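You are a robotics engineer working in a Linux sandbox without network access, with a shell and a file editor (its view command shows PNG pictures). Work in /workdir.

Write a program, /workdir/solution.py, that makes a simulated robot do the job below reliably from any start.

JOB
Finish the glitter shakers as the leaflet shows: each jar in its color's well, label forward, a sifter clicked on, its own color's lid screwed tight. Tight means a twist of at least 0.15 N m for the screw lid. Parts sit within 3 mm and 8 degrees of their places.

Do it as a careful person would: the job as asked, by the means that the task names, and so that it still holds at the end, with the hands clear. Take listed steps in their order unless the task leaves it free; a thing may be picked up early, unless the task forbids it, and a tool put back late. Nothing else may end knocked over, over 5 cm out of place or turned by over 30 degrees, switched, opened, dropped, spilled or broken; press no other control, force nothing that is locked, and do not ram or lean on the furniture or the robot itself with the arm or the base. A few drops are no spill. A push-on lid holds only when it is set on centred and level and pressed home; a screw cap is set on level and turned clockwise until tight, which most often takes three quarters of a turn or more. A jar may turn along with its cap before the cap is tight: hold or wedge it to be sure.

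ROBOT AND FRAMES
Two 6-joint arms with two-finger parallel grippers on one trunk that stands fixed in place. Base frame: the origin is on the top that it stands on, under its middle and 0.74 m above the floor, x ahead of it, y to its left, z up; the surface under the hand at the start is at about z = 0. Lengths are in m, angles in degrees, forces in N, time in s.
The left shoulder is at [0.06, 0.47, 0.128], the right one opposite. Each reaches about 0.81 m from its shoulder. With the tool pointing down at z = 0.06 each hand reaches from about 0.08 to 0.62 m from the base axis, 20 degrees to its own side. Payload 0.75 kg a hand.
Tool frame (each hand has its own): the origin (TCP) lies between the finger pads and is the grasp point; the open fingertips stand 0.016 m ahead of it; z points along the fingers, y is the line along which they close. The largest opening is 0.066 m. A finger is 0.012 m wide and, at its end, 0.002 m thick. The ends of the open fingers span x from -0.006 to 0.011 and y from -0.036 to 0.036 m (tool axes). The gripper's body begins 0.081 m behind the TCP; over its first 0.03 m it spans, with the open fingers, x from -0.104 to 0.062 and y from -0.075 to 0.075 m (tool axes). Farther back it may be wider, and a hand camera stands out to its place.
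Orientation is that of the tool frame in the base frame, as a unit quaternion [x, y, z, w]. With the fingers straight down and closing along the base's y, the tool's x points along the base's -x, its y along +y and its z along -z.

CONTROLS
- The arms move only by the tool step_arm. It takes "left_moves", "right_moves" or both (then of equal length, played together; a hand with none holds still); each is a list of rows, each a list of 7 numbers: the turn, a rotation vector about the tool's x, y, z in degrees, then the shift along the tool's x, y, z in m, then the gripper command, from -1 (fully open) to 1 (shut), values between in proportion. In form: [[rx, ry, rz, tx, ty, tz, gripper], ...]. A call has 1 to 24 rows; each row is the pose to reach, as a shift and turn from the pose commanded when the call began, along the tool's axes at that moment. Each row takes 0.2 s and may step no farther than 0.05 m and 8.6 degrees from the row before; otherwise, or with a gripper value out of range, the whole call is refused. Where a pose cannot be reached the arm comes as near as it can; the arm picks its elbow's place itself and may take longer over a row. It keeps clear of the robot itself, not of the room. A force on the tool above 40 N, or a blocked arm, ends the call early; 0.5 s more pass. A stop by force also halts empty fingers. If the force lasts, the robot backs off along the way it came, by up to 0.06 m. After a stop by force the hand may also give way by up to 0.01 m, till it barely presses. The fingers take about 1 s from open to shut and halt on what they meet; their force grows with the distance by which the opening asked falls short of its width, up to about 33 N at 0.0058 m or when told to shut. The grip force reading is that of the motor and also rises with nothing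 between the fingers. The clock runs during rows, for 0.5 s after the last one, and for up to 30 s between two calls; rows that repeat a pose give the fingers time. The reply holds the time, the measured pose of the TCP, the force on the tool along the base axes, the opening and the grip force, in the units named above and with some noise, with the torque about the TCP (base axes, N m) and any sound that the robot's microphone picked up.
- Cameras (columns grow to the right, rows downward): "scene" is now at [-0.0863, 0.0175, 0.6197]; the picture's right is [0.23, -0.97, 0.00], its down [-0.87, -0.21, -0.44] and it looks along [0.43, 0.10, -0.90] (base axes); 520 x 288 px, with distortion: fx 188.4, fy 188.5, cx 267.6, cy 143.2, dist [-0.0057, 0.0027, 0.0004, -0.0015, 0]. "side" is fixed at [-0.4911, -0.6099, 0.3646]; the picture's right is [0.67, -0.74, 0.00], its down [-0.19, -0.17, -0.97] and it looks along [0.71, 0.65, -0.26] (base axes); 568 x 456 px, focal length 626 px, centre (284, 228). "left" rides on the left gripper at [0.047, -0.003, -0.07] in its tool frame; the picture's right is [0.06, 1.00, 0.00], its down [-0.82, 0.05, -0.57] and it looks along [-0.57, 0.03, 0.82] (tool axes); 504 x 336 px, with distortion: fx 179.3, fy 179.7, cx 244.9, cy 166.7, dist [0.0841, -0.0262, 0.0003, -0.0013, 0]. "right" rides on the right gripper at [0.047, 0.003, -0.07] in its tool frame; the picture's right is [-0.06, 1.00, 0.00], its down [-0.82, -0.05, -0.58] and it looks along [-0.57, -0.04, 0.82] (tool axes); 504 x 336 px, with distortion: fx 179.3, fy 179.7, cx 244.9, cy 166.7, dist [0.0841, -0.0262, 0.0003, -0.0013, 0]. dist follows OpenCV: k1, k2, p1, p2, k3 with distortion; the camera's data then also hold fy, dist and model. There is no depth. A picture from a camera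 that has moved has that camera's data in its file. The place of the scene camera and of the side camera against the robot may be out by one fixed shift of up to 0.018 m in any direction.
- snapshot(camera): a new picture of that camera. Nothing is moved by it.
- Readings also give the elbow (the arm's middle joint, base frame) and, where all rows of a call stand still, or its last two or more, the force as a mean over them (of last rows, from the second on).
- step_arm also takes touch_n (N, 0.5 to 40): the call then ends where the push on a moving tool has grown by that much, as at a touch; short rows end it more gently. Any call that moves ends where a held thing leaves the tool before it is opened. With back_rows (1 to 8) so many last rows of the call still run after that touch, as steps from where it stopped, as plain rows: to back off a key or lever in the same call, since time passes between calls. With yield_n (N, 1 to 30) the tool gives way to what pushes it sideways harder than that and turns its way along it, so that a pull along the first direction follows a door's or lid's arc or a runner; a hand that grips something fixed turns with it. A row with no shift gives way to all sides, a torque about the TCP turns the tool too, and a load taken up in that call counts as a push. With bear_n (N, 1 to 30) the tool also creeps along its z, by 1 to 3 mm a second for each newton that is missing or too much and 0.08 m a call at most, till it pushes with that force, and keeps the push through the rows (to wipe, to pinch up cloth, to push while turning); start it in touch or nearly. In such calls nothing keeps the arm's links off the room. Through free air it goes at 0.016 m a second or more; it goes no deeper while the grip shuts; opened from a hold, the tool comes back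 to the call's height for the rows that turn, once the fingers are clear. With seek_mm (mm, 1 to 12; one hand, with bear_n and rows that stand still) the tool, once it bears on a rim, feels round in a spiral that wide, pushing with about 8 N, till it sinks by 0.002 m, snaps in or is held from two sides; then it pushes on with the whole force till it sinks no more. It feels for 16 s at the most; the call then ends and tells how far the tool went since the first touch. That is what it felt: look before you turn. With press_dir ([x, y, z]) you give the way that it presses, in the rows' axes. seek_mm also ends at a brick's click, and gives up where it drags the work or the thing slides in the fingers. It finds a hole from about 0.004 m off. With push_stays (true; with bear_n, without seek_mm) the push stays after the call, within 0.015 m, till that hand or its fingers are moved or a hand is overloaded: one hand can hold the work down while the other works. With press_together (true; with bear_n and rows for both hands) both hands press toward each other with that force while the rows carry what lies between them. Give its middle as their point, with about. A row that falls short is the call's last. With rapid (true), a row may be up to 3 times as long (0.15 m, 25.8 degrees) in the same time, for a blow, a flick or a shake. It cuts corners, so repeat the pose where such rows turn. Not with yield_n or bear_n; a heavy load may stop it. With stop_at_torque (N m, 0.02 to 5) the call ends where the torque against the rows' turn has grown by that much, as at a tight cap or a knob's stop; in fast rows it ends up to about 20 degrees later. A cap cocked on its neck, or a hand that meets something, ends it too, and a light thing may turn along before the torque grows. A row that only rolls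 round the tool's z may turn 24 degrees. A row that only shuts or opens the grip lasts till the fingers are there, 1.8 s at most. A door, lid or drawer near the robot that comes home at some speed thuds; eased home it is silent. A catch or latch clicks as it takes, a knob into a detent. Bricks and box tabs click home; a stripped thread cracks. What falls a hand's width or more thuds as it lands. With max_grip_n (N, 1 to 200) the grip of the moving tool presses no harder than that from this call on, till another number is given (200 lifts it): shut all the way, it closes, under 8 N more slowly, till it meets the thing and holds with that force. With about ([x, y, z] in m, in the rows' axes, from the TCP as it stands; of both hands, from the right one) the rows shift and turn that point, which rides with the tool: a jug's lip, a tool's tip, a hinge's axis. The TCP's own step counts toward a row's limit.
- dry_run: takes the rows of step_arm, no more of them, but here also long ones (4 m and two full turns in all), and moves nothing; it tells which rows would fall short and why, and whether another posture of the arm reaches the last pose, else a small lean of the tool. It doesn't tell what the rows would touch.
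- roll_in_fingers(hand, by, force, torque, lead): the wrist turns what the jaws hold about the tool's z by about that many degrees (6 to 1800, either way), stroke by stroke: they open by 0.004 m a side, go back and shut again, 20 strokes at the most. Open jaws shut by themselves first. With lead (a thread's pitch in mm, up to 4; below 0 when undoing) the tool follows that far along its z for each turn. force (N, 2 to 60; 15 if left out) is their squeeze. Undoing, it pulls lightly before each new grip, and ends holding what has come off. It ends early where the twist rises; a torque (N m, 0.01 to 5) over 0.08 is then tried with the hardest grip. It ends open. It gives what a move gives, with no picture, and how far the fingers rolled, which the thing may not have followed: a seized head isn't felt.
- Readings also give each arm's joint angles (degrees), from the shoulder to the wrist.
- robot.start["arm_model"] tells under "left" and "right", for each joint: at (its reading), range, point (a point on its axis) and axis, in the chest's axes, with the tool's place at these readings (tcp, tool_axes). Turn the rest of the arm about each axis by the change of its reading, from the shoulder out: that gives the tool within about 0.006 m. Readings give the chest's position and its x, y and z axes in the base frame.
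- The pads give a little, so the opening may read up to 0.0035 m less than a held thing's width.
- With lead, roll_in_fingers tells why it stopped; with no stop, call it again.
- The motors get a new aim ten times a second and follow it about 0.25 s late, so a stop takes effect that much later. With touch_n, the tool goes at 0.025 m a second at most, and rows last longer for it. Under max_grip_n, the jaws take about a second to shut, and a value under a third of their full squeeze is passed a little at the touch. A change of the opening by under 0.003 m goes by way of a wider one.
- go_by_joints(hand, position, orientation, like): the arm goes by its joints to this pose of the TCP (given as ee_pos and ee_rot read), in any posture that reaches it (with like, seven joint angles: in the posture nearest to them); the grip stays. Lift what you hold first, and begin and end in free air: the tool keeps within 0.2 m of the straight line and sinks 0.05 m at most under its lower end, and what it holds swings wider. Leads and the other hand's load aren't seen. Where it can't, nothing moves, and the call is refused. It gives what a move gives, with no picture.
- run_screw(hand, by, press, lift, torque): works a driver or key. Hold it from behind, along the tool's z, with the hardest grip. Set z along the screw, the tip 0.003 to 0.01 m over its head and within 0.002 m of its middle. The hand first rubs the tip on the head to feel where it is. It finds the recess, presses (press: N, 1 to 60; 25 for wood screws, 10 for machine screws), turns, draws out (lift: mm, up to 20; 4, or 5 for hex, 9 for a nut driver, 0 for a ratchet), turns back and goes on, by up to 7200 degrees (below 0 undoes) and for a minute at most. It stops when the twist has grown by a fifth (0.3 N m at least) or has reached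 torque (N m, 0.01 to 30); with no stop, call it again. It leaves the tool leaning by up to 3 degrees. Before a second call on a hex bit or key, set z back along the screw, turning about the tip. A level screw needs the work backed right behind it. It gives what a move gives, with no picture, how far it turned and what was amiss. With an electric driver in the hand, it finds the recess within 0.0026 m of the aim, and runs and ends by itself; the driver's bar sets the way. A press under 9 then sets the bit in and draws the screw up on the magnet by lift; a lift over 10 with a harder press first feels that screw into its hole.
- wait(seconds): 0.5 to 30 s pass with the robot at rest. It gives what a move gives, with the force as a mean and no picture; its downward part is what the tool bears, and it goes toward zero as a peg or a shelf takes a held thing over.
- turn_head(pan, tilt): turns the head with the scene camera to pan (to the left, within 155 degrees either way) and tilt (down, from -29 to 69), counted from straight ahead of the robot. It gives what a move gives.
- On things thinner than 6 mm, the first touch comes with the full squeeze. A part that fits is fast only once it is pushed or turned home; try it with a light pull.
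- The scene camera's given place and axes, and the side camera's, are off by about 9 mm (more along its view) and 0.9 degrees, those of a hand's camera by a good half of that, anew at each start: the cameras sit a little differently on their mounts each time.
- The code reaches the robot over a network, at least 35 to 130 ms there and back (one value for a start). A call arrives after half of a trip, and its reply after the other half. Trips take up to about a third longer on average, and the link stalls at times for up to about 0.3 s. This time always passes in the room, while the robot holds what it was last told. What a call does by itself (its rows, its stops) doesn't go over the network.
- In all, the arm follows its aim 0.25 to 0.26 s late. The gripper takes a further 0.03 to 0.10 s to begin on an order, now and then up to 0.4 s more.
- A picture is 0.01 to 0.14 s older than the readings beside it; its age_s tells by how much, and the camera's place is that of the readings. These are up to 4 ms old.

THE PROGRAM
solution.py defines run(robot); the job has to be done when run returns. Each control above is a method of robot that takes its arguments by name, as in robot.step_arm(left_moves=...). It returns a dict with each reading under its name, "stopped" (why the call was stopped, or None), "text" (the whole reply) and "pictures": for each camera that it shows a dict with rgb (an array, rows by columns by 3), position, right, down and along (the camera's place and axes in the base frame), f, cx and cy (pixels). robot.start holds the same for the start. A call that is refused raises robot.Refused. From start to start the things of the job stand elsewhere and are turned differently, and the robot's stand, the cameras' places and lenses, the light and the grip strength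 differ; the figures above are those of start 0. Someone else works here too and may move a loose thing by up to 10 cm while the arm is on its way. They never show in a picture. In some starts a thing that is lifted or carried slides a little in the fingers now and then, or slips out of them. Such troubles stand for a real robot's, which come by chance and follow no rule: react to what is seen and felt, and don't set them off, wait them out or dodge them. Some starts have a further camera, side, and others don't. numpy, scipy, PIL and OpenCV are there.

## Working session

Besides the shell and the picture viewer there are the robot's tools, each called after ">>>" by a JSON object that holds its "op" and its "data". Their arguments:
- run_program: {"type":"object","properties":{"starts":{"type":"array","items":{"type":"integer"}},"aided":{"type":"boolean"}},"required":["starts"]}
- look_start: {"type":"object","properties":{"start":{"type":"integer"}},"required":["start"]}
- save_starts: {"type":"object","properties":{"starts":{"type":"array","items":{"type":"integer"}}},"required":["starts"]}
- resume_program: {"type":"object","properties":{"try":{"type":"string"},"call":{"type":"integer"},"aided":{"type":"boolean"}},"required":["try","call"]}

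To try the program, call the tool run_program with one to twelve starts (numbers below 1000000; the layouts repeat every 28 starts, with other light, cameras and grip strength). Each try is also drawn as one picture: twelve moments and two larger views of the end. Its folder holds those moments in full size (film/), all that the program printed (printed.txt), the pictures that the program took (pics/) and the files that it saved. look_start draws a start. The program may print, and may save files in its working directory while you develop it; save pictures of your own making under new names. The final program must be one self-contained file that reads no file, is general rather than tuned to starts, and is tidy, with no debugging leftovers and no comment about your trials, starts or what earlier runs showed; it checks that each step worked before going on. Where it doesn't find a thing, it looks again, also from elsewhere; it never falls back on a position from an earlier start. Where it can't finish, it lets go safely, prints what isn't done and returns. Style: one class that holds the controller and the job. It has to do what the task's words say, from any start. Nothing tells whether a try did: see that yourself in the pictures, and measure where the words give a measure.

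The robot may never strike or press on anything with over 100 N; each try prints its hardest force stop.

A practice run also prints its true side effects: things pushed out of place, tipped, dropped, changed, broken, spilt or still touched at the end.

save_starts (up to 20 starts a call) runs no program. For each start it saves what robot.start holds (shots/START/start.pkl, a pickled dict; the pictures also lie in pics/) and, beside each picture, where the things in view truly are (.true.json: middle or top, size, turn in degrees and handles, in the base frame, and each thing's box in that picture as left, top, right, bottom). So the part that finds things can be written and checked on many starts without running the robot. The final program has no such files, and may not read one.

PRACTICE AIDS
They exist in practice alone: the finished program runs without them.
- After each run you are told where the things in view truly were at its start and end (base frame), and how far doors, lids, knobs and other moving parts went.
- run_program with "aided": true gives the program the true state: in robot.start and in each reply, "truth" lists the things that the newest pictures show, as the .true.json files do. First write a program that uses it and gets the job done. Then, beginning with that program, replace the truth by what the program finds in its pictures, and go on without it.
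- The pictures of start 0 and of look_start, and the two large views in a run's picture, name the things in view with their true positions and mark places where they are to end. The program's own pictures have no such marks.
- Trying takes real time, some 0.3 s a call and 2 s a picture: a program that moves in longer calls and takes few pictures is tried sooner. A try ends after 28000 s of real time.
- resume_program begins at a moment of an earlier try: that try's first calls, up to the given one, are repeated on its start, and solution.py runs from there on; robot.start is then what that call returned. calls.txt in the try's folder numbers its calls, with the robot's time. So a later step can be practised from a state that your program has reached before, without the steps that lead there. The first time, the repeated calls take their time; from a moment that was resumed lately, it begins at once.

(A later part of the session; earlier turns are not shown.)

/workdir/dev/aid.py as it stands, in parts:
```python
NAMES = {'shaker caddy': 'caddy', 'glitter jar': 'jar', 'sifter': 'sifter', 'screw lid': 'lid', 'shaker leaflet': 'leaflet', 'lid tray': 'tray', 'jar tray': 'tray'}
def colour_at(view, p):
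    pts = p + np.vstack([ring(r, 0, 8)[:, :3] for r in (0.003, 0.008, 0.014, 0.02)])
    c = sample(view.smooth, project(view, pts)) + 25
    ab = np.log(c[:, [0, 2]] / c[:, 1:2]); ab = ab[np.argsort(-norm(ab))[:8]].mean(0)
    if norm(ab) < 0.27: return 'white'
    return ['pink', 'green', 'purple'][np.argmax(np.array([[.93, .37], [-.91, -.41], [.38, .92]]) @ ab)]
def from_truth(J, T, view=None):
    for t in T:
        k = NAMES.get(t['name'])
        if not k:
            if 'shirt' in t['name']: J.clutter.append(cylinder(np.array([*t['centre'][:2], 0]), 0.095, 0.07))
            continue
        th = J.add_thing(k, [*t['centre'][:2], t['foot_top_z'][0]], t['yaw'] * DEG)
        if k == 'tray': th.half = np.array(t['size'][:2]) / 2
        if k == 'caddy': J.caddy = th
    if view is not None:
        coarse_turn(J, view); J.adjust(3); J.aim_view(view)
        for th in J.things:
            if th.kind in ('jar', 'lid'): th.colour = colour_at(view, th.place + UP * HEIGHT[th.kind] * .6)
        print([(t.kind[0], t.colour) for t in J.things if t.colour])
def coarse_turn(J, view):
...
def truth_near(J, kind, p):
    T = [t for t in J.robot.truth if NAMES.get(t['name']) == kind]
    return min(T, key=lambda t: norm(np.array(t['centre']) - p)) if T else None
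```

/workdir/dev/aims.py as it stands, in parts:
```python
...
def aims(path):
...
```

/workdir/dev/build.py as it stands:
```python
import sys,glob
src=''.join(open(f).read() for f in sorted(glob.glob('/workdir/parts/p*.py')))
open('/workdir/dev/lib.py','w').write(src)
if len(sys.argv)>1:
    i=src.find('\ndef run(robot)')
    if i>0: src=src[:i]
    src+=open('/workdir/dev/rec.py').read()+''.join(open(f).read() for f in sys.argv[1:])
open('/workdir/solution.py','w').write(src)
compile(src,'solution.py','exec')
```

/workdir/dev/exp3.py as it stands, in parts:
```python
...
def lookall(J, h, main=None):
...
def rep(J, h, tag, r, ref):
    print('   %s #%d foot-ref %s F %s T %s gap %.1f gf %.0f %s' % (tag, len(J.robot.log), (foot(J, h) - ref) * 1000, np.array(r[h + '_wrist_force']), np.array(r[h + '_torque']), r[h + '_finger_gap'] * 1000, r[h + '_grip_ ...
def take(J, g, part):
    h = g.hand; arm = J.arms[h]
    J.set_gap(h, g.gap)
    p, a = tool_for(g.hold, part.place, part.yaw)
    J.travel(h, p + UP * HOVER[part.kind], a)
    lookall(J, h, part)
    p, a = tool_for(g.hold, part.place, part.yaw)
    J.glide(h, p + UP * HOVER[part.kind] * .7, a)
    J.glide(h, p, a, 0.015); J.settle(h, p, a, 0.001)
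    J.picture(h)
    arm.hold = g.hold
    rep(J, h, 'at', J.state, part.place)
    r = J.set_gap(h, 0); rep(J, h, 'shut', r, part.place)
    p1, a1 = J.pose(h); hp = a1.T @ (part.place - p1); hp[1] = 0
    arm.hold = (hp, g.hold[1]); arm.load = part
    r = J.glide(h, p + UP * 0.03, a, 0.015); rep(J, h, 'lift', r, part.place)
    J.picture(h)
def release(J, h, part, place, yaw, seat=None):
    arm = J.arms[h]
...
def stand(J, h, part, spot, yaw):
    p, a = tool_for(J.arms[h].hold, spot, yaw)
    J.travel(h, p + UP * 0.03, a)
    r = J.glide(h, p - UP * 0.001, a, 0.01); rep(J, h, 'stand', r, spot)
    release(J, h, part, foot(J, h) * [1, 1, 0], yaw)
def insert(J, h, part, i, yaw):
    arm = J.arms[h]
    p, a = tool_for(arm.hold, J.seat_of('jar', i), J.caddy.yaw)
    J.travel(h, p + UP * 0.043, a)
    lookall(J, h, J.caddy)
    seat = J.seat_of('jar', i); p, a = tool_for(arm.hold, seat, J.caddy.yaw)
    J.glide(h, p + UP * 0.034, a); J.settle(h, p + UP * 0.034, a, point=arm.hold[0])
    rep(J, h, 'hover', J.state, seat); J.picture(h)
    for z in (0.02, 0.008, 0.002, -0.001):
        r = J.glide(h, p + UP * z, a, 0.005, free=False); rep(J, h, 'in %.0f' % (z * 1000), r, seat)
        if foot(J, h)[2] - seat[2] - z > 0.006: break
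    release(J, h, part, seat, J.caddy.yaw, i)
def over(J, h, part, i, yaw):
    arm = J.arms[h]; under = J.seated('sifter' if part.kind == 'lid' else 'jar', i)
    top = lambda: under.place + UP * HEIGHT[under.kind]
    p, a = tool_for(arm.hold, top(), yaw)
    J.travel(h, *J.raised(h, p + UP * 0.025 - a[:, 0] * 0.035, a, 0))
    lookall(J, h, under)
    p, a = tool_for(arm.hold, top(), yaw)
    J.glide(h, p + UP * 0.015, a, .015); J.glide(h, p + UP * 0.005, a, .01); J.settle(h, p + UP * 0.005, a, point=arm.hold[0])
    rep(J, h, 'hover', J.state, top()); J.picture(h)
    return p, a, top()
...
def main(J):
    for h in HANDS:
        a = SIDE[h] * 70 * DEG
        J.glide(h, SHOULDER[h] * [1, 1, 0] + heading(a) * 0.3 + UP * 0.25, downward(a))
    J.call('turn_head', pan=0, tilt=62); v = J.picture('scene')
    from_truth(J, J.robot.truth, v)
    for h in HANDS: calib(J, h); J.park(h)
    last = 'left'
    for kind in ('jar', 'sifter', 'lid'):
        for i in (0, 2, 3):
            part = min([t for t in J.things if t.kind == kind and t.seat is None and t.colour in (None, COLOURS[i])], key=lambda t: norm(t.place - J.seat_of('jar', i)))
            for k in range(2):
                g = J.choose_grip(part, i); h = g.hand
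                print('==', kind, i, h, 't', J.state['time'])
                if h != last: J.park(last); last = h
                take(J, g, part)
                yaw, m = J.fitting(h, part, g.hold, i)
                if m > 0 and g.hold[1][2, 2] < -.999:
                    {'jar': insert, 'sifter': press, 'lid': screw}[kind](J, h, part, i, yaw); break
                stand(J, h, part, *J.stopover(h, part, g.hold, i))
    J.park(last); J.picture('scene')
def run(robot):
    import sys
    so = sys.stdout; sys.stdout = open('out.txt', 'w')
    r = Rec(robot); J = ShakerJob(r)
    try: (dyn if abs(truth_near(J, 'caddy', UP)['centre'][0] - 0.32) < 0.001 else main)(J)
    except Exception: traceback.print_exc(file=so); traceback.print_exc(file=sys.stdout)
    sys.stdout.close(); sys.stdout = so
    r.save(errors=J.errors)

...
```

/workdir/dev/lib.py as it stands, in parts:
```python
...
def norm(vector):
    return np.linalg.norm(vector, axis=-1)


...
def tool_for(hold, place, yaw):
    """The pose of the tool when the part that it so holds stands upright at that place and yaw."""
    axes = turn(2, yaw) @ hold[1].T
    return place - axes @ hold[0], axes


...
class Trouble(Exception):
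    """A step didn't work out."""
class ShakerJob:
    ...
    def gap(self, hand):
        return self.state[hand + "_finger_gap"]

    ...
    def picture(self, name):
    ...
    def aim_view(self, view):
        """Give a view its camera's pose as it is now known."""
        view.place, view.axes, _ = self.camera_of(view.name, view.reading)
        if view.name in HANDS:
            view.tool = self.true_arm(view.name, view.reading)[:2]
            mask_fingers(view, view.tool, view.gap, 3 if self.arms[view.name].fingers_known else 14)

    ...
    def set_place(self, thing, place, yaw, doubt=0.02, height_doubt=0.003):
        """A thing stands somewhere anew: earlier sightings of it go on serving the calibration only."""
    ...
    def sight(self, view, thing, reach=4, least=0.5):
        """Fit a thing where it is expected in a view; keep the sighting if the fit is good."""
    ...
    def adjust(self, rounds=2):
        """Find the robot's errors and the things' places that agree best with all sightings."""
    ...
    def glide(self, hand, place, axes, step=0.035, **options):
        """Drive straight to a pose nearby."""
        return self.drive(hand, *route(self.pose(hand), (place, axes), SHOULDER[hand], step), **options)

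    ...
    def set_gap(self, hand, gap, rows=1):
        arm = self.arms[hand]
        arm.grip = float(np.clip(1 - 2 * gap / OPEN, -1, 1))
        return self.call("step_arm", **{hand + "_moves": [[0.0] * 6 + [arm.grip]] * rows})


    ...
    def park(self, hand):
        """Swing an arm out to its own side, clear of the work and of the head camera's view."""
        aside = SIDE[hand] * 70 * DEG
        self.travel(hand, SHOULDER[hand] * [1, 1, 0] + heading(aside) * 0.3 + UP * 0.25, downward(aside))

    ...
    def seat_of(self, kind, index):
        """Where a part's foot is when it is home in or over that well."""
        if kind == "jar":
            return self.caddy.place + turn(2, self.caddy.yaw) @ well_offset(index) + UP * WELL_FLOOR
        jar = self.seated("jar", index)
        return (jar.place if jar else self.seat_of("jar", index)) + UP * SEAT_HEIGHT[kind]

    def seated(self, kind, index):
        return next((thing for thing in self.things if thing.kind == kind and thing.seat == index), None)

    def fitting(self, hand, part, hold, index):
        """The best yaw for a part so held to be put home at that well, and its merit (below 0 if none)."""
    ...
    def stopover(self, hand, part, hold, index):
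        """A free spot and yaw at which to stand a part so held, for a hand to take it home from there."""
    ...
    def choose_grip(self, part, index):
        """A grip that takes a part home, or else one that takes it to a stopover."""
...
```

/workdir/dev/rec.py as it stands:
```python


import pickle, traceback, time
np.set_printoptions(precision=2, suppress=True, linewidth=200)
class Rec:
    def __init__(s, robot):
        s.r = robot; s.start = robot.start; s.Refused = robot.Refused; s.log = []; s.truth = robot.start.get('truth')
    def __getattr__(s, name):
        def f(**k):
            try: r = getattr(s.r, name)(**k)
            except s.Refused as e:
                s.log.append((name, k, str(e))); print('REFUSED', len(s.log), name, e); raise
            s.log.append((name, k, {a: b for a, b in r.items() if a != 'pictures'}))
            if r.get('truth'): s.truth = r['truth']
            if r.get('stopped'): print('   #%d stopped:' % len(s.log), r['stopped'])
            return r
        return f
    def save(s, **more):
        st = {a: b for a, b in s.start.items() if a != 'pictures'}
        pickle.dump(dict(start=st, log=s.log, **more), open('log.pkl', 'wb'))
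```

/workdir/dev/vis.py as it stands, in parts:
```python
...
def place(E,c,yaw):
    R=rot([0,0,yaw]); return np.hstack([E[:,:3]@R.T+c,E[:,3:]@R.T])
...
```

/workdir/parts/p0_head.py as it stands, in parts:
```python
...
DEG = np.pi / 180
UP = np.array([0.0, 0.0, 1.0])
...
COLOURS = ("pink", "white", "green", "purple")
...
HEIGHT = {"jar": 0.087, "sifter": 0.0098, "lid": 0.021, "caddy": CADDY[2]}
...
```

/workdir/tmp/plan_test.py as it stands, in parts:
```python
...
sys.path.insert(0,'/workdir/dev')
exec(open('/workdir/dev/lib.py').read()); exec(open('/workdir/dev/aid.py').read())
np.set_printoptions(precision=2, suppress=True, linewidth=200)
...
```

```bash
cd /workdir
python3 - <<'EOF'
p='dev/aid.py'; s=open(p).read()
s=s.replace('''    if norm(ab) < 0.27: return 'white'
    return ['pink', 'green', 'purple'][np.argmax(np.array([[.93, .37], [-.91, -.41], [.38, .92]]) @ ab)]
''','''    return norm(ab - np.array([[.4, .15], [0, 0], [-.45, -.2], [.2, .45]])) ** 2
''').replace('''        for th in J.things:
            if th.kind in ('jar', 'lid'): th.colour = colour_at(view, th.place + UP * HEIGHT[th.kind] * .6)
''','''        from scipy.optimize import linear_sum_assignment
        for th in J.things:
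            if th.kind in ('sifter', 'lid', 'tray'): J.sight(view, th, 5)
        for m in J.marks: m.doubt[:2] = 0.001
        J.adjust(3); J.aim_view(view)
        for m in J.marks: m.doubt[:2] = 0.02
        for kind in ('jar', 'lid'):
            P = [th for th in J.things if th.kind == kind]
            for i, j in zip(*linear_sum_assignment([colour_at(view, th.place + UP * HEIGHT[kind] * .6) for th in P])): P[i].colour = COLOURS[j]
''')
open(p,'w').write(s)
p='dev/exp3.py'; s=open(p).read()
s=s[:s.index('\ndef dyn')]+'\n'
s=s.replace("(dyn if abs(truth_near(J, 'caddy', UP)['centre'][0] - 0.32) < 0.001 else main)(J)","main(J)")
s=s.replace("for i in (0, 2, 3):","for i in range(4):")
a=s.index("            part = min("); b=s.index("    J.park(last); J.picture('scene')")
s=s[:a]+'''            if kind != 'jar' and not J.seated('jar' if kind == 'sifter' else 'sifter', i): continue
            P = [t for t in J.things if t.kind == kind and t.seat is None and t.colour in (None, COLOURS[i]) and not hasattr(t, 'bad')]
            if not P: continue
            part = min(P, key=lambda t: norm(t.place - J.seat_of('jar', i)))
            for k in range(4):
                g = J.choose_grip(part, i); h = g.hand
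                print('==', kind, i, h, 't', J.state['time'])
                if h != last: J.park(last); last = h
                try:
                    take(J, g, part)
                    yaw, m = J.fitting(h, part, g.hold, i)
                    if m > 0 and g.hold[1][2, 2] < -.999:
                        {'jar': insert, 'sifter': press, 'lid': screw}[kind](J, h, part, i, yaw); break
                    stand(J, h, part, *J.stopover(h, part, g.hold, i))
                except Trouble as e:
                    print('TROUBLE', e); J.picture(h); J.set_gap(h, 0.05); J.arms[h].load = None; J.park(h); J.picture('scene')
                    T = [t for t in J.robot.truth if NAMES.get(t['name']) == kind and all(norm((np.array(t['centre']) - o.place)[:2]) > 0.012 for o in J.things if o.kind == kind and o is not part)]
                    print('SLIPPED', T)
                    if T: J.set_place(part, [*T[0]['centre'][:2], T[0]['foot_top_z'][0]], T[0]['yaw'] * DEG)
                    if not T or T[0]['tilt'] > 10: part.bad = 1; break
'''+s[b:]
s=s.replace('''    p, a = tool_for(arm.hold, top(), yaw)
    J.glide(h, p + UP * 0.015''','''    p, a = tool_for(arm.hold, top(), yaw)
    off = (i if part.kind == 'sifter' else 3 - i) * 0.001 * a[:, int(J.caddy.place[0] * 1000) % 2]; p = p + off; print('   offset', off * 1000)
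    J.glide(h, p + UP * 0.015''')
s=s.replace('''    r = J.glide(h, p + UP * 0.03, a, 0.015); rep(J, h, 'lift', r, part.place)
''','''    r = J.glide(h, p + UP * 0.03, a, 0.015); rep(J, h, 'lift', r, part.place)
    if r['stopped'] or J.gap(h) < 0.02: raise Trouble('lost')
''').replace('''    lookall(J, h, under)
''','''    lookall(J, h, under)
    if J.gap(h) < 0.02: raise Trouble('lost')
''').replace('''    lookall(J, h, J.caddy)
''','''    lookall(J, h, J.caddy)
    if J.gap(h) < 0.02: raise Trouble('lost')
''')
open(p,'w').write(s)
EOF
python3 dev/build.py dev/aid.py dev/exp3.py
```

```text
(no output)
```

>>> {"op": "run_program", "data": {"starts": [1,19,6], "aided": true}}

```text
start 1: the program ran to its end; ended at 824 s after 483 calls; force stops 3, the hardest at 45 N; side effects: none; picture: runs/008_start1/film.png
truly, at the start (base frame, m): shaker caddy middle [0.249, 0.051, 0.019], turned -179.0 degrees; glitter jar middle [0.316, 0.15, 0.044], turned 139.0 degrees; glitter jar middle [0.12, 0.28, 0.044], turned -65.0 degrees; glitter jar middle [0.259, 0.333, 0.048], turned 169.0 degrees; glitter jar middle [0.42, 0.288, 0.044], turned 129.0 degrees; sifter middle [0.289, -0.33, 0.009], turned -65.0 degrees; screw lid middle [0.247, -0.078, 0.011], turned 148.0 degrees; sifter middle [0.066, -0.071, 0.005], turned -7.0 degrees; screw lid middle [-0.001, -0.205, 0.011], turned 147.0 degrees; sifter middle [0.099, -0.184, 0.005], turned 6.0 degrees; screw lid middle [0.342, -0.263, 0.015], turned 101.0 degrees; sifter middle [0.278, -0.22, 0.009], turned -157.0 degrees; screw lid middle [0.146, -0.064, 0.011], turned -156.0 degrees; shaker leaflet middle [0.52, 0.0, 0.133], turned -90.0 degrees; lid tray middle [0.265, -0.285, 0.005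], turned -90.0 degrees; jar tray middle [0.26, 0.285, 0.005], turned -90.0 degrees
truly, at the end (base frame, m): shaker caddy middle [0.248, 0.05, 0.019], turned -180.0 degrees; glitter jar middle [0.355, 0.052, 0.054], turned 179.0 degrees; glitter jar middle [0.284, 0.051, 0.054], turned 178.0 degrees; glitter jar middle [0.212, 0.05, 0.054], turned -180.0 degrees; glitter jar middle [0.141, 0.049, 0.054], turned 179.0 degrees; sifter middle [0.281, -0.331, 0.009], turned -65.0 degrees; screw lid middle [0.355, 0.052, 0.091], turned -61.0 degrees; sifter middle [0.284, 0.051, 0.094], turned 13.0 degrees; screw lid middle [0.284, 0.051, 0.091], turned -70.0 degrees; sifter middle [0.095, -0.184, 0.005], turned 5.0 degrees; screw lid middle [0.334, -0.264, 0.015], turned 101.0 degrees; sifter middle [0.355, 0.052, 0.094], turned 77.0 degrees; screw lid middle [0.146, -0.064, 0.011], turned -156.0 degrees; purple sock middle [0.183, -0.84, 0.004], its own corners (two of the hem, then the upper outer ends) [[0.282, -0.732, 0.005], [0.129, -0.802, 0.005], [0.118, -0.977, 0.006], [0.175, -0.977, 0.007]], the middle of its top edge [0.201, -0.817, 0.001], 100% lying open; purple sock middle [-0.037, -0.84, 0.004], its own corners (two of the hem, then the upper outer ends) [[0.062, -0.733, 0.005], [-0.091, -0.802, 0.005], [-0.102, -0.977, 0.006], [-0.045, -0.977, 0.007]], the middle of its top edge [-0.019, -0.817, 0.001], 100% lying open; teal t-shirt middle [0.343, -0.521, 0.032], its own corners (two of the hem, then the upper outer ends) [[0.264, -0.525, 0.001], [0.336, -0.517, 0.001], [0.393, -0.619, 0.001], [0.288, -0.444, 0.001]], the middle of its top edge [0.427, -0.543, 0.005], 20% lying open

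start 19: the program ran to its end; ended at 489 s after 341 calls; force stops 4, the hardest at 59 N; side effects: blossom tee was pushed out of place; lid tray is still touched; picture: runs/008_start19/film.png
truly, at the start (base frame, m): shaker caddy middle [0.23, 0.05, 0.019], turned -90.0 degrees; glitter jar middle [0.472, 0.335, 0.044], turned -98.0 degrees; glitter jar middle [0.025, 0.258, 0.044], turned -125.0 degrees; glitter jar middle [0.364, 0.096, 0.044], turned 117.0 degrees; glitter jar middle [0.052, 0.169, 0.044], turned -88.0 degrees; sifter middle [0.099, -0.113, 0.005], turned -151.0 degrees; screw lid middle [0.022, -0.143, 0.011], turned 161.0 degrees; sifter middle [0.206, -0.259, 0.009], turned -102.0 degrees; screw lid middle [0.333, -0.049, 0.011], turned 177.0 degrees; sifter middle [0.318, -0.291, 0.009], turned 179.0 degrees; screw lid middle [0.066, 0.078, 0.011], turned -11.0 degrees; sifter middle [0.386, -0.313, 0.009], turned -63.0 degrees; screw lid middle [0.146, -0.044, 0.011], turned -100.0 degrees; lid tray middle [0.265, -0.235, 0.005], turned -90.0 degrees; shaker leaflet middle [0.524, 0.055, 0.133], turned -91.0 degrees; teal t-shirt middle [0.343, -0.471, 0.032], its own corners (two of the hem, then the upper outer ends) [[0.264, -0.475, 0.001], [0.336, -0.467, 0.001], [0.392, -0.569, 0.001], [0.288, -0.394, 0.001]], the middle of its top edge [0.427, -0.493, 0.005], 20% lying open
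truly, at the end (base frame, m): shaker caddy middle [0.156, 0.069, 0.019], turned -120.0 degrees; glitter jar middle [0.21, 0.161, 0.054], turned -120.0 degrees; glitter jar middle [0.174, 0.1, 0.054], turned -120.0 degrees; glitter jar middle [0.138, 0.036, 0.054], turned -120.0 degrees; glitter jar middle [0.102, -0.023, 0.054], turned -120.0 degrees; sifter middle [0.21, 0.161, 0.094], turned 180.0 degrees; screw lid middle [0.022, -0.143, 0.011], turned 161.0 degrees; sifter middle [0.174, 0.1, 0.094], turned 110.0 degrees; screw lid middle [0.217, -0.074, 0.011], turned 88.0 degrees; sifter middle [0.138, 0.036, 0.094], turned -179.0 degrees; screw lid middle [0.066, 0.078, 0.011], turned -11.0 degrees; sifter middle [0.157, -0.279, 0.016], turned -173.0 degrees; screw lid middle [0.025, 0.003, 0.011], turned -91.0 degrees; purple sock middle [0.183, -0.79, 0.004], its own corners (two of the hem, then the upper outer ends) [[0.282, -0.683, 0.005], [0.128, -0.752, 0.005], [0.118, -0.927, 0.006], [0.175, -0.927, 0.007]], the middle of its top edge [0.201, -0.767, 0.001], 100% lying open; purple sock middle [-0.037, -0.79, 0.004], its own corners (two of the hem, then the upper outer ends) [[0.062, -0.683, 0.005], [-0.092, -0.752, 0.005], [-0.102, -0.927, 0.006], [-0.045, -0.927, 0.007]], the middle of its top edge [-0.019, -0.767, 0.001], 100% lying open; teal t-shirt middle [0.335, -0.562, 0.032], its own corners (two of the hem, then the upper outer ends) [[0.254, -0.597, 0.001], [0.32, -0.557, 0.002], [0.43, -0.601, 0.001], [0.264, -0.521, 0.001]], the middle of its top edge [0.424, -0.516, 0.007], 20% lying open
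Traceback (most recent call last):
  File "solution.py", line 1171, in run
    try: main(J)
         ~~~~^^^
  File "solution.py", line 1151, in main
    g = J.choose_grip(part, i); h = g.hand
  File "solution.py", line 963, in choose_grip
    raise Trouble(f"no hand can get at the {part.kind}")
<run_path>.Trouble: no hand can get at the lid

start 6: the program ran to its end; ended at 963 s after 506 calls; force stops 2, the hardest at 46 N; side effects: none; picture: runs/008_start6/film.png
truly, at the start (base frame, m): shaker caddy middle [0.318, -0.038, 0.019], turned -86.0 degrees; glitter jar middle [0.118, -0.06, 0.044], turned -30.0 degrees; glitter jar middle [0.223, 0.245, 0.044], turned 26.0 degrees; glitter jar middle [0.408, 0.284, 0.048], turned 96.0 degrees; glitter jar middle [0.134, 0.172, 0.044], turned -172.0 degrees; sifter middle [0.211, -0.035, 0.005], turned -18.0 degrees; screw lid middle [0.21, -0.159, 0.011], turned 162.0 degrees; sifter middle [0.25, -0.295, 0.009], turned -62.0 degrees; screw lid middle [0.336, -0.368, 0.015], turned -19.0 degrees; sifter middle [0.419, -0.347, 0.009], turned -147.0 degrees; screw lid middle [0.558, -0.385, 0.011], turned -170.0 degrees; sifter middle [0.256, -0.46, 0.005], turned -103.0 degrees; screw lid middle [0.466, -0.166, 0.011], turned 99.0 degrees; lid tray middle [0.356, -0.337, 0.005], turned -88.0 degrees; jar tray middle [0.385, 0.252, 0.005], turned -86.0 degrees; teal t-shirt middle [0.443, -0.571, 0.032], its own corners (two of the hem, then the upper outer ends) [[0.364, -0.575, 0.001], [0.436, -0.567, 0.001], [0.492, -0.669, 0.001], [0.388, -0.494, 0.001]], the middle of its top edge [0.527, -0.593, 0.005], 20% lying open
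truly, at the end (base frame, m): shaker caddy middle [0.319, -0.038, 0.019], turned -86.0 degrees; glitter jar middle [0.311, 0.07, 0.054], turned -87.0 degrees; glitter jar middle [0.305, -0.009, 0.059], turned 52.0 degrees; glitter jar middle [0.475, -0.086, 0.021], turned -100.0 degrees; glitter jar middle [0.325, -0.146, 0.054], turned -86.0 degrees; sifter middle [0.311, 0.07, 0.094], turned 4.0 degrees; screw lid middle [0.311, 0.07, 0.091], turned -143.0 degrees; sifter middle [0.491, 0.042, 0.005], turned 43.0 degrees; screw lid middle [0.318, 0.03, 0.076], turned -143.0 degrees; sifter middle [0.325, -0.076, 0.015], turned 164.0 degrees; screw lid middle [0.323, -0.073, 0.039], turned 81.0 degrees; sifter middle [0.325, -0.146, 0.094], turned -64.0 degrees; screw lid middle [0.245, -0.4, 0.026], turned -87.0 degrees; purple sock middle [0.283, -0.89, 0.004], its own corners (two of the hem, then the upper outer ends) [[0.382, -0.783, 0.005], [0.228, -0.852, 0.005], [0.218, -1.027, 0.006], [0.275, -1.027, 0.007]], the middle of its top edge [0.301, -0.867, 0.001], 100% lying open; purple sock middle [0.063, -0.89, 0.004], its own corners (two of the hem, then the upper outer ends) [[0.162, -0.783, 0.005], [0.008, -0.852, 0.005], [-0.002, -1.027, 0.006], [0.055, -1.027, 0.007]], the middle of its top edge [0.081, -0.867, 0.001], 100% lying open; teal t-shirt middle [0.443, -0.571, 0.032], its own corners (two of the hem, then the upper outer ends) [[0.364, -0.575, 0.001], [0.436, -0.567, 0.001], [0.492, -0.669, 0.001], [0.388, -0.494, 0.001]], the middle of its top edge [0.527, -0.593, 0.005], 20% lying open
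```

```bash
cd /workdir; awk '/== sifter 0/{p=1} p' runs/008_start1/out.txt | grep -v "   at #\|   lift #" | sed 's/foot-ref //; s/ T \[[^]]*\]//' | cut -c1-250 | head -120
```

```text
== sifter 0 right t 192.0
  look 138 ['s 1.00 [0.21 0.34 0.58]'] moved [0.05 0.16 0.28]
   shut #143 [ 0.06 -1.36 -1.28] F [ 0.3 -0.3  2.2] gap 34.9 gf 28 
   stand #148 [-0.39  0.83 -0.34] F [ 0.  -0.4  8.6] gap 34.9 gf 27 
   open #149 [ 3.01  1.25 -0.2 ] F [1.6 3.5 5.2] gap 44.3 gf 0 
  look 151 ['s 0.92 [-0.69  0.33 -1.21]'] moved [-0.36  0.66 -1.37]
   truth {'name': 'sifter', 'centre': [0.209, -0.03, 0.005], 'size': [0.036, 0.036, 0.01], 'yaw': 91.0, 'tilt': 0, 'foot_top_z': [0.0, 0.01]} | caddy [0.249, 0.051, 0.019] -179.0
== sifter 0 left t 224.3
  look 158 ['s 0.78 [ 0.96  0.26 -1.06]'] moved [ 0.25  0.09 -0.43]
   shut #163 [-0.52 -0.87  0.64] F [ 0.4 -2.1 -0.2] gap 34.9 gf 28 
  look 167 ['jpi 0.80 [-0.03 -0.13 -1.97]'] moved [ 0.08 -0.01 -0.36]
   offset [-0.  0. -0.]
   hover #169 [-0.25  0.6   5.15] F [ 2.7 -4.3 -0.3] gap 34.9 gf 28 
   dn 2 #171 [-0.17 -1.11 -2.98] F [ 0.6 -1.4  1.7] gap 34.9 gf 28 
   dn 4 #172 [-0.33 -0.4  -5.94] F [0.3 0.3 0.9] gap 34.9 gf 28 
   dn 6 #173 [-0.62 -0.01 -7.64] F [ 3.2 -4.6 -0.1] gap 34.9 gf 28 heard: snap
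   dn 8 #174 [-0.64  0.16 -7.85] F [ 3.9 -5.  -1.2] gap 34.9 gf 28 
   dn 10 #175 [-0.14 -0.69 -7.91] F [-0.7  0.6 11.1] gap 34.9 gf 28 
   dn 12 #176 [ 0.09 -1.1  -7.91] F [-0.3  0.2 13.4] gap 34.9 gf 28 
   dn 14 #177 [ 0.34 -1.28 -7.94] F [ 0.7  0.7 14.5] gap 34.9 gf 28 
   dn 16 #178 [ 1.43 -2.26 -8.18] F [-1.7  1.8 16.3] gap 34.9 gf 28 
   dn 18 #179 [ 1.76 -2.38 -8.19] F [-2.8  3.2 17. ] gap 34.9 gf 28 
   dn 20 #180 [ 2.01 -2.56 -8.51] F [-1.   2.5 18.4] gap 34.9 gf 28 
   dn 22 #181 [ 1.92 -2.55 -9.44] F [-2.4  4.5 16.1] gap 34.9 gf 28 
   dn 24 #182 [ 2.01 -2.64 -9.88] F [ 1.3  0.  18.6] gap 34.9 gf 28 
   dn 26 #183 [ 2.06 -2.63 -9.88] F [-1.3  2.3 19.4] gap 34.9 gf 28 
   dn 28 #184 [ 2.24 -2.85 -9.91] F [-0.5  0.8 20.6] gap 34.9 gf 28 
   dn 30 #185 [  2.29  -2.84 -10.01] F [-4.4  6.6 23.3] gap 34.9 gf 29 
   dn 32 #186 [  2.44  -3.01 -10.14] F [-4.4  5.9 25.9] gap 34.9 gf 28 
   ease #188 [ 0.97 -1.09 -9.38] F [-1.8  2.2 -0.6] gap 34.9 gf 28 
   open #189 [ 1.07 -1.29  0.46] F [ 0.3 -0.5  1.2] gap 44.9 gf 0 
  look 191 ['s 0.89 [0.02 0.5  2.17]'] moved [0.05 0.37 1.82]
   truth {'name': 'sifter', 'centre': [0.357, 0.054, 0.094], 'size': [0.036, 0.036, 0.01], 'yaw': 93.0, 'tilt': 0, 'foot_top_z': [0.089, 0.099]} | caddy [0.249, 0.051, 0.019] -179.0
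== sifter 1 left t 281.9
  look 194 ['s 0.81 [ 0.5   0.94 -1.72]'] moved [ 0.18  0.52 -0.62]
   shut #198 [ 6.27  0.53 -1.67] F [0.6 0.5 7.3] gap 34.0 gf 28 
  look 202 ['jwh 0.64 [-1.04 -0.94 -0.99]'] moved [-0.3  -0.26 -0.07]
   offset [-0.52  0.85 -0.  ]
   hover #209 [-0.09  0.54  7.13] F [ 0.4 -0.6  0.8] gap 34.0 gf 28 
   dn 2 #211 [-0.11  0.54 -3.66] F [-0.8  2.   0. ] gap 34.0 gf 28 
   dn 4 #212 [-0.11  1.42 -4.33] F [ 1.6 -1.6 -1.3] gap 34.0 gf 28 
   dn 6 #213 [ 0.77 -0.68 -3.81] F [ 2.2 -4.2  0.9] gap 34.0 gf 28 
   dn 8 #214 [ 0.36 -0.5  -6.68] F [-0.3  0.3  5.9] gap 34.0 gf 28 heard: snap
   dn 10 #215 [ 0.44 -0.63 -6.79] F [-1.6  0.7 11.6] gap 34.0 gf 28 
   dn 12 #216 [ 0.87 -1.05 -6.7 ] F [-2.5  5.1 16.2] gap 34.0 gf 28 
   dn 14 #217 [ 1.02 -1.16 -6.74] F [-1.2  4.2 18.6] gap 34.0 gf 28 
   dn 16 #218 [ 1.31 -1.39 -6.89] F [-3.6  5.7 20.1] gap 34.0 gf 29 
   dn 18 #219 [ 1.42 -1.28 -6.79] F [-2.3  5.4 17.4] gap 34.0 gf 28 
   dn 20 #220 [ 1.57 -1.55 -6.82] F [-3.1  8.  22.1] gap 34.0 gf 28 
   dn 22 #221 [ 2.04 -2.03 -7.25] F [-2.1  6.1 24.5] gap 34.0 gf 28 
   dn 24 #222 [ 2.12 -1.86 -7.26] F [-3.2  6.7 22.4] gap 34.0 gf 28 
   dn 26 #223 [ 2.41 -1.74 -7.59] F [-1.9  7.7 26.5] gap 34.0 gf 28 
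   dn 28 #224 [ 2.64 -1.66 -7.6 ] F [-3.9  8.  26.8] gap 34.0 gf 28 
   dn 30 #225 [ 2.86 -1.81 -7.72] F [-3.8  9.6 29.1] gap 34.0 gf 28 
   ease #227 [ 0.18  0.85 -7.5 ] F [-1.3  2.5  3.4] gap 34.0 gf 28 
   open #228 [-2.32  1.8  -3.48] F [-1.9  3.6 -0.8] gap 45.0 gf 0 
  look 230 ['s 0.78 [0.49 1.38 0.03]'] moved [0.4  1.21 0.01]
   truth {'name': 'sifter', 'centre': [0.285, 0.053, 0.094], 'size': [0.036, 0.036, 0.01], 'yaw': 16.0, 'tilt': 0, 'foot_top_z': [0.089, 0.099]} | caddy [0.249, 0.051, 0.019] -179.0
== sifter 2 right t 326.9
  look 236 ['s 0.89 [-0.19  0.62  1.85]'] moved [-0.06  0.72  0.84]
   #239 stopped: stopped in row 2 (right hand): the force on the tool passed its limit at 43 N (the readings are from after the stop); the commanded pose is now the measured one
   #242 stopped: stopped in row 2 (right hand): the force on the tool passed its limit at 45 N (the readings are from after the stop); the commanded pose is now the measured one
   #247 stopped: stopped in row 1 (right hand): the force on the tool passed its limit at 45 N (the readings are from after the stop); the commanded pose is now the measured one
   shut #247 [7.44 4.35 8.95] F [-0.3 -0.6  0.6] gap 28.3 gf 1 stops so far: 3, the hardest at 45 N | stopped in row 1 (right hand): the force on the tool passed its limit at 45 N (the readings are from after the stop); the commanded pose is now the 
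TROUBLE lost
SLIPPED [{'name': 'sifter', 'centre': [0.098, -0.184, 0.005], 'size': [0.036, 0.036, 0.01], 'yaw': 7.0, 'tilt': 0, 'foot_top_z': [0.0, 0.01]}]
== sifter 2 right t 362.5
  look 257 ['s 0.94 [ 0.53  1.78 -1.64]'] moved [ 0.5   1.81 -1.48]
   shut #266 [1.89 5.56 8.98] F [0.2 0.4 2. ] gap 0.0 gf 22 stops so far: 3, the hardest at 45 N
TROUBLE lost
SLIPPED [{'name': 'sifter', 'centre': [0.098, -0.184, 0.005], 'size': [0.036, 0.036, 0.01], 'yaw': 7.0, 'tilt': 0, 'foot_top_z': [0.0, 0.01]}]
== sifter 2 right t 388.4
  look 276 ['s 0.97 [ 0.65  1.81 -1.15]'] moved [ 0.64  1.85 -1.09]
   shut #285 [ 2.41  6.3  10.35] F [-0.9 -1.   1.5] gap 0.0 gf 22 stops so far: 3, the hardest at 45 N
TROUBLE lost
SLIPPED [{'name': 'sifter', 'centre': [0.098, -0.184, 0.005], 'size': [0.036, 0.036, 0.01], 'yaw': 7.0, 'tilt': 0, 'foot_top_z': [0.0, 0.01]}]
== sifter 2 right t 414.6
  look 295 ['s 0.89 [ 0.88  1.94 -1.17]'] moved [ 0.88  1.96 -1.11]
   shut #304 [2.13 3.51 8.81] F [ 0.2 -1.6  0.3] gap 0.0 gf 22 stops so far: 3, the hardest at 45 N
TROUBLE lost
SLIPPED [{'name': 'sifter', 'centre': [0.098, -0.184, 0.005], 'size': [0.036, 0.036, 0.01], 'yaw': 7.0, 'tilt': 0, 'foot_top_z': [0.0, 0.01]}]
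== sifter 3 right t 440.9
  look 314 ['s 0.92 [ 0.69  1.84 -1.04]'] moved [ 0.71  1.86 -1.  ]
   shut #323 [2.75 6.17 9.71] F [-0.1 -0.5  0.4] gap 0.0 gf 22 stops so far: 3, the hardest at 45 N
TROUBLE lost
SLIPPED [{'name': 'sifter', 'centre': [0.098, -0.184, 0.005], 'size': [0.036, 0.036, 0.01], 'yaw': 7.0, 'tilt': 0, 'foot_top_z': [0.0, 0.01]}]
== sifter 3 right t 466.8
  look 333 ['s 0.92 [ 0.66  1.85 -1.36]'] moved [ 0.66  1.86 -1.26]
   shut #342 [ 2.94  5.06 10.76] F [-0.6 -0.3  0.4] gap 0.0 gf 22 stops so far: 3, the hardest at 45 N
TROUBLE lost
SLIPPED [{'name': 'sifter', 'centre': [0.098, -0.184, 0.005], 'size': [0.036, 0.036, 0.01], 'yaw': 7.0, 'tilt': 0, 'foot_top_z': [0.0, 0.01]}]
== sifter 3 right t 492.6
  look 352 ['s 1.00 [ 0.63  1.95 -0.89]'] moved [ 0.63  1.94 -0.84]
   shut #361 [ 3.14  5.55 10.06] F [0.1 0.5 0.4] gap 0.0 gf 20 stops so far: 3, the hardest at 45 N
TROUBLE lost
SLIPPED [{'name': 'sifter', 'centre': [0.098, -0.184, 0.005], 'size': [0.036, 0.036, 0.01], 'yaw': 7.0, 'tilt': 0, 'foot_top_z': [0.0, 0.01]}]
== sifter 3 right t 518.7
  look 371 ['s 0.89 [ 0.65  1.83 -0.85]'] moved [ 0.67  1.84 -0.81]
   shut #380 [ 3.18  5.76 11.55] F [-0.5 -0.9  0.4] gap 0.0 gf 22 stops so far: 3, the hardest at 45 N
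TROUBLE lost
SLIPPED [{'name': 'sifter', 'centre': [0.098, -0.184, 0.005], 'size': [0.036, 0.036, 0.01], 'yaw': 7.0, 'tilt': 0, 'foot_top_z': [0.0, 0.01]}]
== lid 0 left t 544.9
  look 392 ['lpi 0.94 [ 0.77 -0.25 -1.14]'] moved [ 0.12 -0.12 -0.12]
   shut #398 [ 4.02  1.78 -2.32] F [ 0.  -0.2  4.7] gap 41.5 gf 28 stops so far: 3, the hardest at 45 N
  look 402 ['s 0.92 [ 0.16 -0.04 -0.03]'] moved [ 0.08 -0.02 -0.04]
   offset [-1.56  2.56 -0.  ]
   hover #404 [-1.58  2.23  5.47] F [ 2.8 -3.5  0.2] gap 41.5 gf 28 stops so far: 3, the hardest at 45 N
   dn 2 #406 [-1.8   2.48  0.84] F [ 2.4 -3.4  0.8] gap 41.5 gf 28 stops so far: 3, the hardest at 45 N
   dn 4 #407 [-1.47  1.98 -0.78] F [ 0.3 -1.2  5.3] gap 41.5 gf 28 stops so far: 3, the hardest at 45 N
   dn 6 #408 [-1.89  2.27 -4.88] F [ 1.6 -3.1  4.8] gap 41.0 gf 27 stops so far: 3, the hardest at 45 N
   dn 8 #409 [-1.5   2.02 -6.07] F [-1.3  2.1  4.3] gap 41.0 gf 26 stops so far: 3, the hardest at 45 N
   dn 10 #410 [-1.49  1.71 -7.17] F [-0.3 -1.5  5.2] gap 41.0 gf 26 stops so far: 3, the hardest at 45 N
   dn 12 #411 [-0.96  1.49 -8.07] F [-0.1  0.2  7.7] gap 41.0 gf 27 stops so far: 3, the hardest at 45 N
   dn 14 #412 [-0.83  1.17 -8.78] F [ 0.2 -0.7 13.6] gap 41.0 gf 27 stops so far: 3, the hardest at 45 N
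   #414 stopped: the grip shut on nothing
   roll #414 [ 6.4  -2.81  5.83] F [-0.6  0.3  0.3] gap 0.0 gf 20 stops so far: 3, the hardest at 45 N | fingers rolled: 636.0 | strokes: 5 | stopped: the grip shut on nothing
   t 655.9 [54.4, 34.2, 0.0, 60.5, -0.3, 85.1, -59.0] {'name': 'screw lid', 'centre': [0.354, 0.055, 0.091], 'size': [0.043, 0.043, 0.021], 'yaw': -60.0, 'tilt': 0, 'foot_top_z': [0.081, 0.102]}
   #415 stopped: the jaws are shut, and hold nothing
   roll #415 [ 6.4  -2.81  5.53] F [0.4 0.4 0.4] gap 0.0 gf 20 stops so far: 3, the hardest at 45 N | fingers rolled: 0.0 | strokes: 0 | stopped: the jaws are shut, and hold nothing
   t 658.0 [54.4, 34.2, 0.0, 60.5, -0.3, 85.1, -59.0] {'name': 'screw lid', 'centre': [0.354, 0.055, 0.091], 'size': [0.043, 0.043, 0.021], 'yaw': -60.0, 'tilt': 0, 'foot_top_z': [0.081, 0.102]}
```

```bash
cd /workdir && f() { grep -v "   at #\|   lift #" | sed 's/foot-ref //; s/ T \[[^]]*\]//; s/stops so far: [0-9]*, the hardest at [0-9]* N//; s/(the readings.*//' | cut -c1-230; }; awk '/== lid 1/{p=1} p' runs/008_start1/out.txt | f | grep -v "dn [2468] " | head -32; echo; grep -n "stopped\|SLIP\|TROUB\|==\|roll\|snap" runs/008_start19/out.txt | f | cut -c1-170; python3 dev/aims.py runs/008_start1/log.pkl left 194 199 | cut -c1-200;  python3 dev/aims.py runs/008_start1/log.pkl right 234 266 | cut -c1-200
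```

```text
== lid 1 right t 661.6
  look 425 ['lwh 0.94 [-0.32  1.08 -0.43]'] moved [-0.15  0.6   0.03]
   shut #434 [4.42 5.01 5.99] F [-1.1 -0.1  3. ] gap 40.7 gf 28 
   stand #438 [ 1.68  9.14 17.63] F [-0.5  0.8  1.2] gap 40.7 gf 27 
   open #439 [-0.69 -0.06 16.62] F [-1.  -1.9 -0.3] gap 51.7 gf 0 
  look 441 ['lwh 1.00 [ 4.46  0.53 -1.23]'] moved [ 4.22  0.19 -1.12]
   truth {'name': 'screw lid', 'centre': [0.246, -0.052, 0.011], 'size': [0.043, 0.043, 0.021], 'yaw': 83.0, 'tilt': 0, 'foot_top_z': [0.0, 0.021]} | caddy [0.247, 0.053, 0.019] -178.0
== lid 1 left t 698.5
  look 448 ['lwh 0.94 [ 0.08 -0.    0.15]'] moved [ 0.09 -0.05  0.09]
   shut #453 [-0.52  1.72 -1.91] F [-0.1  2.3  3.4] gap 41.2 gf 28 
  look 457 ['s 0.83 [-1.62  1.14 -0.58]'] moved [-0.59  0.44 -0.05]
   offset [-1.45  1.38 -0.  ]
   hover #462 [-1.61  1.16  4.22] F [-2.3  2.4 -0.5] gap 41.2 gf 28 
   dn 10 #468 [-1.24  0.09 -8.99] F [-0.4 -1.5  1.8] gap 41.2 gf 28 
   dn 12 #469 [-1.53  0.12 -9.99] F [ 0.3 -0.1  1.4] gap 41.2 gf 28 
   dn 14 #470 [ -1.53   0.22 -11.59] F [ 1.  -0.8  1.3] gap 41.2 gf 28 
   dn 16 #471 [ -1.5    0.16 -14.39] F [ 0.4 -0.1  1. ] gap 41.2 gf 28 
   dn 18 #472 [ -1.13  -0.17 -14.79] F [-0.4 -0.3 12. ] gap 41.2 gf 28 
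   dn 20 #473 [ -0.71  -0.92 -14.89] F [-0.1 -0.4 11.5] gap 41.2 gf 28 
   #475 stopped: the twist at the wrist rose to the torque asked for
   roll #475 [ -0.43  -1.54 -13.25] F [ 0.2 -1.3  0.2] gap 63.0 gf 0  | fingers rolled: 555.0 | strokes: 6 | stopped: the twist at the wrist rose to the torque asked for
   t 795.7 [61.8, 25.8, 0.0, 78.1, 0.7, 77.0, -3.0] {'name': 'screw lid', 'centre': [0.284, 0.05, 0.091], 'size': [0.043, 0.043, 0.021], 'yaw': -66.0, 'tilt': 0, 'foot_top_z': [0.081, 0.102]}
   #476 stopped: the twist at the wrist rose to the torque asked for
   roll #476 [  3.57   1.95 -10.71] F [-0.7  2.  -1. ] gap 62.9 gf 0  | fingers rolled: 30.0 | strokes: 2 | stopped: the twist at the wrist rose to the torque asked for
   t 811.6 [61.4, 25.9, 0.0, 77.4, -0.1, 78.2, -42.6] {'name': 'screw lid', 'centre': [0.284, 0.051, 0.091], 'size': [0.043, 0.043, 0.021], 'yaw': -70.0, 'tilt': 0, 'foot_top_z': [0.081, 0.102]}
   open #477 [3.57 1.95 0.1 ] F [-1.5  1.5 -0.1] gap 51.8 gf 0 
  look 480 ['lwh 0.44 [ 2.7   1.88 -0.94]'] moved [0. 0. 0.]
   truth {'name': 'screw lid', 'centre': [0.284, 0.051, 0.091], 'size': [0.043, 0.043, 0.021], 'yaw': -70.0, 'tilt': 0, 'foot_top_z': [0.081, 0.102]} | caddy [0.248, 0.05, 0.019] -180.0

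4:== jar 0 left t 66.5
18:== jar 1 left t 93.0
32:== jar 2 left t 118.8
46:== jar 3 left t 144.7
60:== sifter 0 left t 178.9
71:   dn 8 #139 [-0.   -0.36 -7.51] F [-0.3  1.2  4. ] gap 34.7 gf 33 heard: snap
83:== sifter 1 right t 212.4
92:== sifter 1 left t 242.7
103:   dn 8 #196 [-0.54  0.53 -7.21] F [ 0.2 -1.1  3.4] gap 34.7 gf 33 heard: snap
117:== sifter 2 right t 296.8
129:   dn 10 #232 [-0.15 -0.95 -8.5 ] F [0.5 2.6 2.8] gap 34.0 gf 33 heard: snap
145:== sifter 3 right t 347.3
173:== lid 0 right t 389.9
174:   #286 stopped: stopped in row 17 (right hand): the force on the tool passed its limit at 59 N 
175:TROUBLE the right arm was stopped on its way
176:SLIPPED [{'name': 'screw lid', 'centre': [0.022, -0.143, 0.011], 'size': [0.043, 0.043, 0.021], 'yaw': 161.0, 'tilt': 0, 'foot_top_z': [0.0, 0.021]}, {'name': 'screw 
177:== lid 0 right t 404.3
178:   #295 stopped: stopped in row 15 (right hand): the force on the tool passed its limit at 54 N 
179:TROUBLE the right arm was stopped on its way
180:SLIPPED [{'name': 'screw lid', 'centre': [0.022, -0.143, 0.011], 'size': [0.043, 0.043, 0.021], 'yaw': 161.0, 'tilt': 0, 'foot_top_z': [0.0, 0.021]}, {'name': 'screw 
181:== lid 0 right t 421.1
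182:   #304 stopped: stopped in row 14 (right hand): the force on the tool passed its limit at 44 N 
183:TROUBLE the right arm was stopped on its way
184:SLIPPED [{'name': 'screw lid', 'centre': [0.022, -0.143, 0.011], 'size': [0.043, 0.043, 0.021], 'yaw': 161.0, 'tilt': 0, 'foot_top_z': [0.0, 0.021]}, {'name': 'screw 
185:== lid 0 right t 437.8
186:   #313 stopped: stopped in row 13 (right hand): the force on the tool passed its limit at 40 N 
187:TROUBLE the right arm was stopped on its way
188:SLIPPED [{'name': 'screw lid', 'centre': [0.022, -0.143, 0.011], 'size': [0.043, 0.043, 0.021], 'yaw': 161.0, 'tilt': 0, 'foot_top_z': [0.0, 0.021]}, {'name': 'screw 
189:== lid 1 left t 454.4
194:TROUBLE lost
195:SLIPPED [{'name': 'screw lid', 'centre': [0.217, -0.074, 0.011], 'size': [0.043, 0.043, 0.021], 'yaw': 88.0, 'tilt': 0, 'foot_top_z': [0.0, 0.021]}, {'name': 'screw l
195 1.3 2 daim [ 0.27  0.33  1.44  0.   -1.75  0.  ] drd [-0.02  0.48  1.28  0.07 -1.67 -0.11] lag [ 0.41 -0.58  0.8  -0.02 -0.86  0.07] [-0.2 -1.2  1.5]
196 1.2 3 daim [ 0.13  1.18  1.77  0.   -3.14 -0.  ] drd [ 0.2   1.37  1.65 -0.02 -2.85 -0.01] lag [ 0.35 -0.77  0.92 -0.   -1.16  0.08] [ 0.1 -0.8  1.7]
198 1.3 1 daim [0. 0. 0. 0. 0. 0.] drd [ 0.64 -0.16  0.52  0.18 -0.51 -0.3 ] lag [-0.3  -0.61  0.4  -0.18 -0.65  0.38] [0.6 0.5 7.3]
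199 1.4 4 daim [-0.25 -3.62 -3.67 -0.09  5.2   0.28] drd [-0.5  -2.21 -1.94 -0.17  4.29  0.48] lag [-0.05 -2.02 -1.33 -0.1   0.26  0.17] [-0.4 -1.6 -1.7]
234 3.3 13 daim [ 82.72   3.02  18.96   0.   -21.46   1.33] drd [ 81.93   2.84  19.14   0.13 -22.05   0.72] lag [ 0.57 -0.27 -0.3  -0.01  0.17  0.43] [-0.5  1.1  0.5]
235 3.0 12 daim [ 69.45   8.85  10.63   0.12 -19.27   0.67] drd [ 69.98   9.26  10.46   0.06 -19.43   1.2 ] lag [ 0.03 -0.69 -0.13  0.05  0.33 -0.1 ] [0.2 1.  1.3]
237 1.2 2 daim [ 0.04  0.7   0.54 -0.   -1.19 -0.75] drd [ 0.03  0.58  0.63  0.08 -1.46 -0.71] lag [ 0.05 -0.57 -0.22 -0.03  0.6  -0.14] [0.3 0.7 2.1]
238 1.2 3 daim [ 0.    2.84  1.46  0.   -4.09 -0.  ] drd [ 0.06  1.5   0.84 -0.17 -2.58  0.49] lag [-0.01  0.77  0.4   0.14 -0.91 -0.62] [-0.7 -5.5 24.2]
240 2.0 0 daim [ 0.01 -1.53 -0.44  0.02  0.3   0.98] drd [ 0.02 -0.12  0.11 -0.08 -0.4   0.24] lag [-0.02 -0.64 -0.16  0.23 -0.22  0.11] [0.1 1.  2.4]
241 1.0 2 daim [-0.17  2.3   0.78  0.   -1.07 -0.93] drd [ 0.03 -0.04  0.14 -0.1  -0.34  0.27] lag [-0.22  1.7   0.49  0.34 -0.95 -1.08] [-1.7 -5.4 34.2]
243 1.9 0 daim [ 0.15 -2.46 -0.55 -0.08  0.11  0.64] drd [-0.01 -0.13  0.07  0.04 -0.59 -0.02] lag [-0.06 -0.64 -0.14  0.22 -0.25 -0.42] [0.5 0.6 4.7]
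244 1.0 2 daim [-0.2   2.53  0.74  0.23 -0.   -1.19] drd [-0.07  0.09 -0.04  0.11  0.03 -0.39] lag [-0.19  1.8   0.65  0.34 -0.28 -1.21] [-1.3 -3.7 30.8]
245 1.0 2 daim [ 0.   -0.    0.17  0.06  0.   -0.16] drd [-0.02  0.02 -0.02 -0.    0.   -0.09] lag [-0.17  1.79  0.84  0.4  -0.29 -1.28] [-1.2 -5.1 32.7]
```

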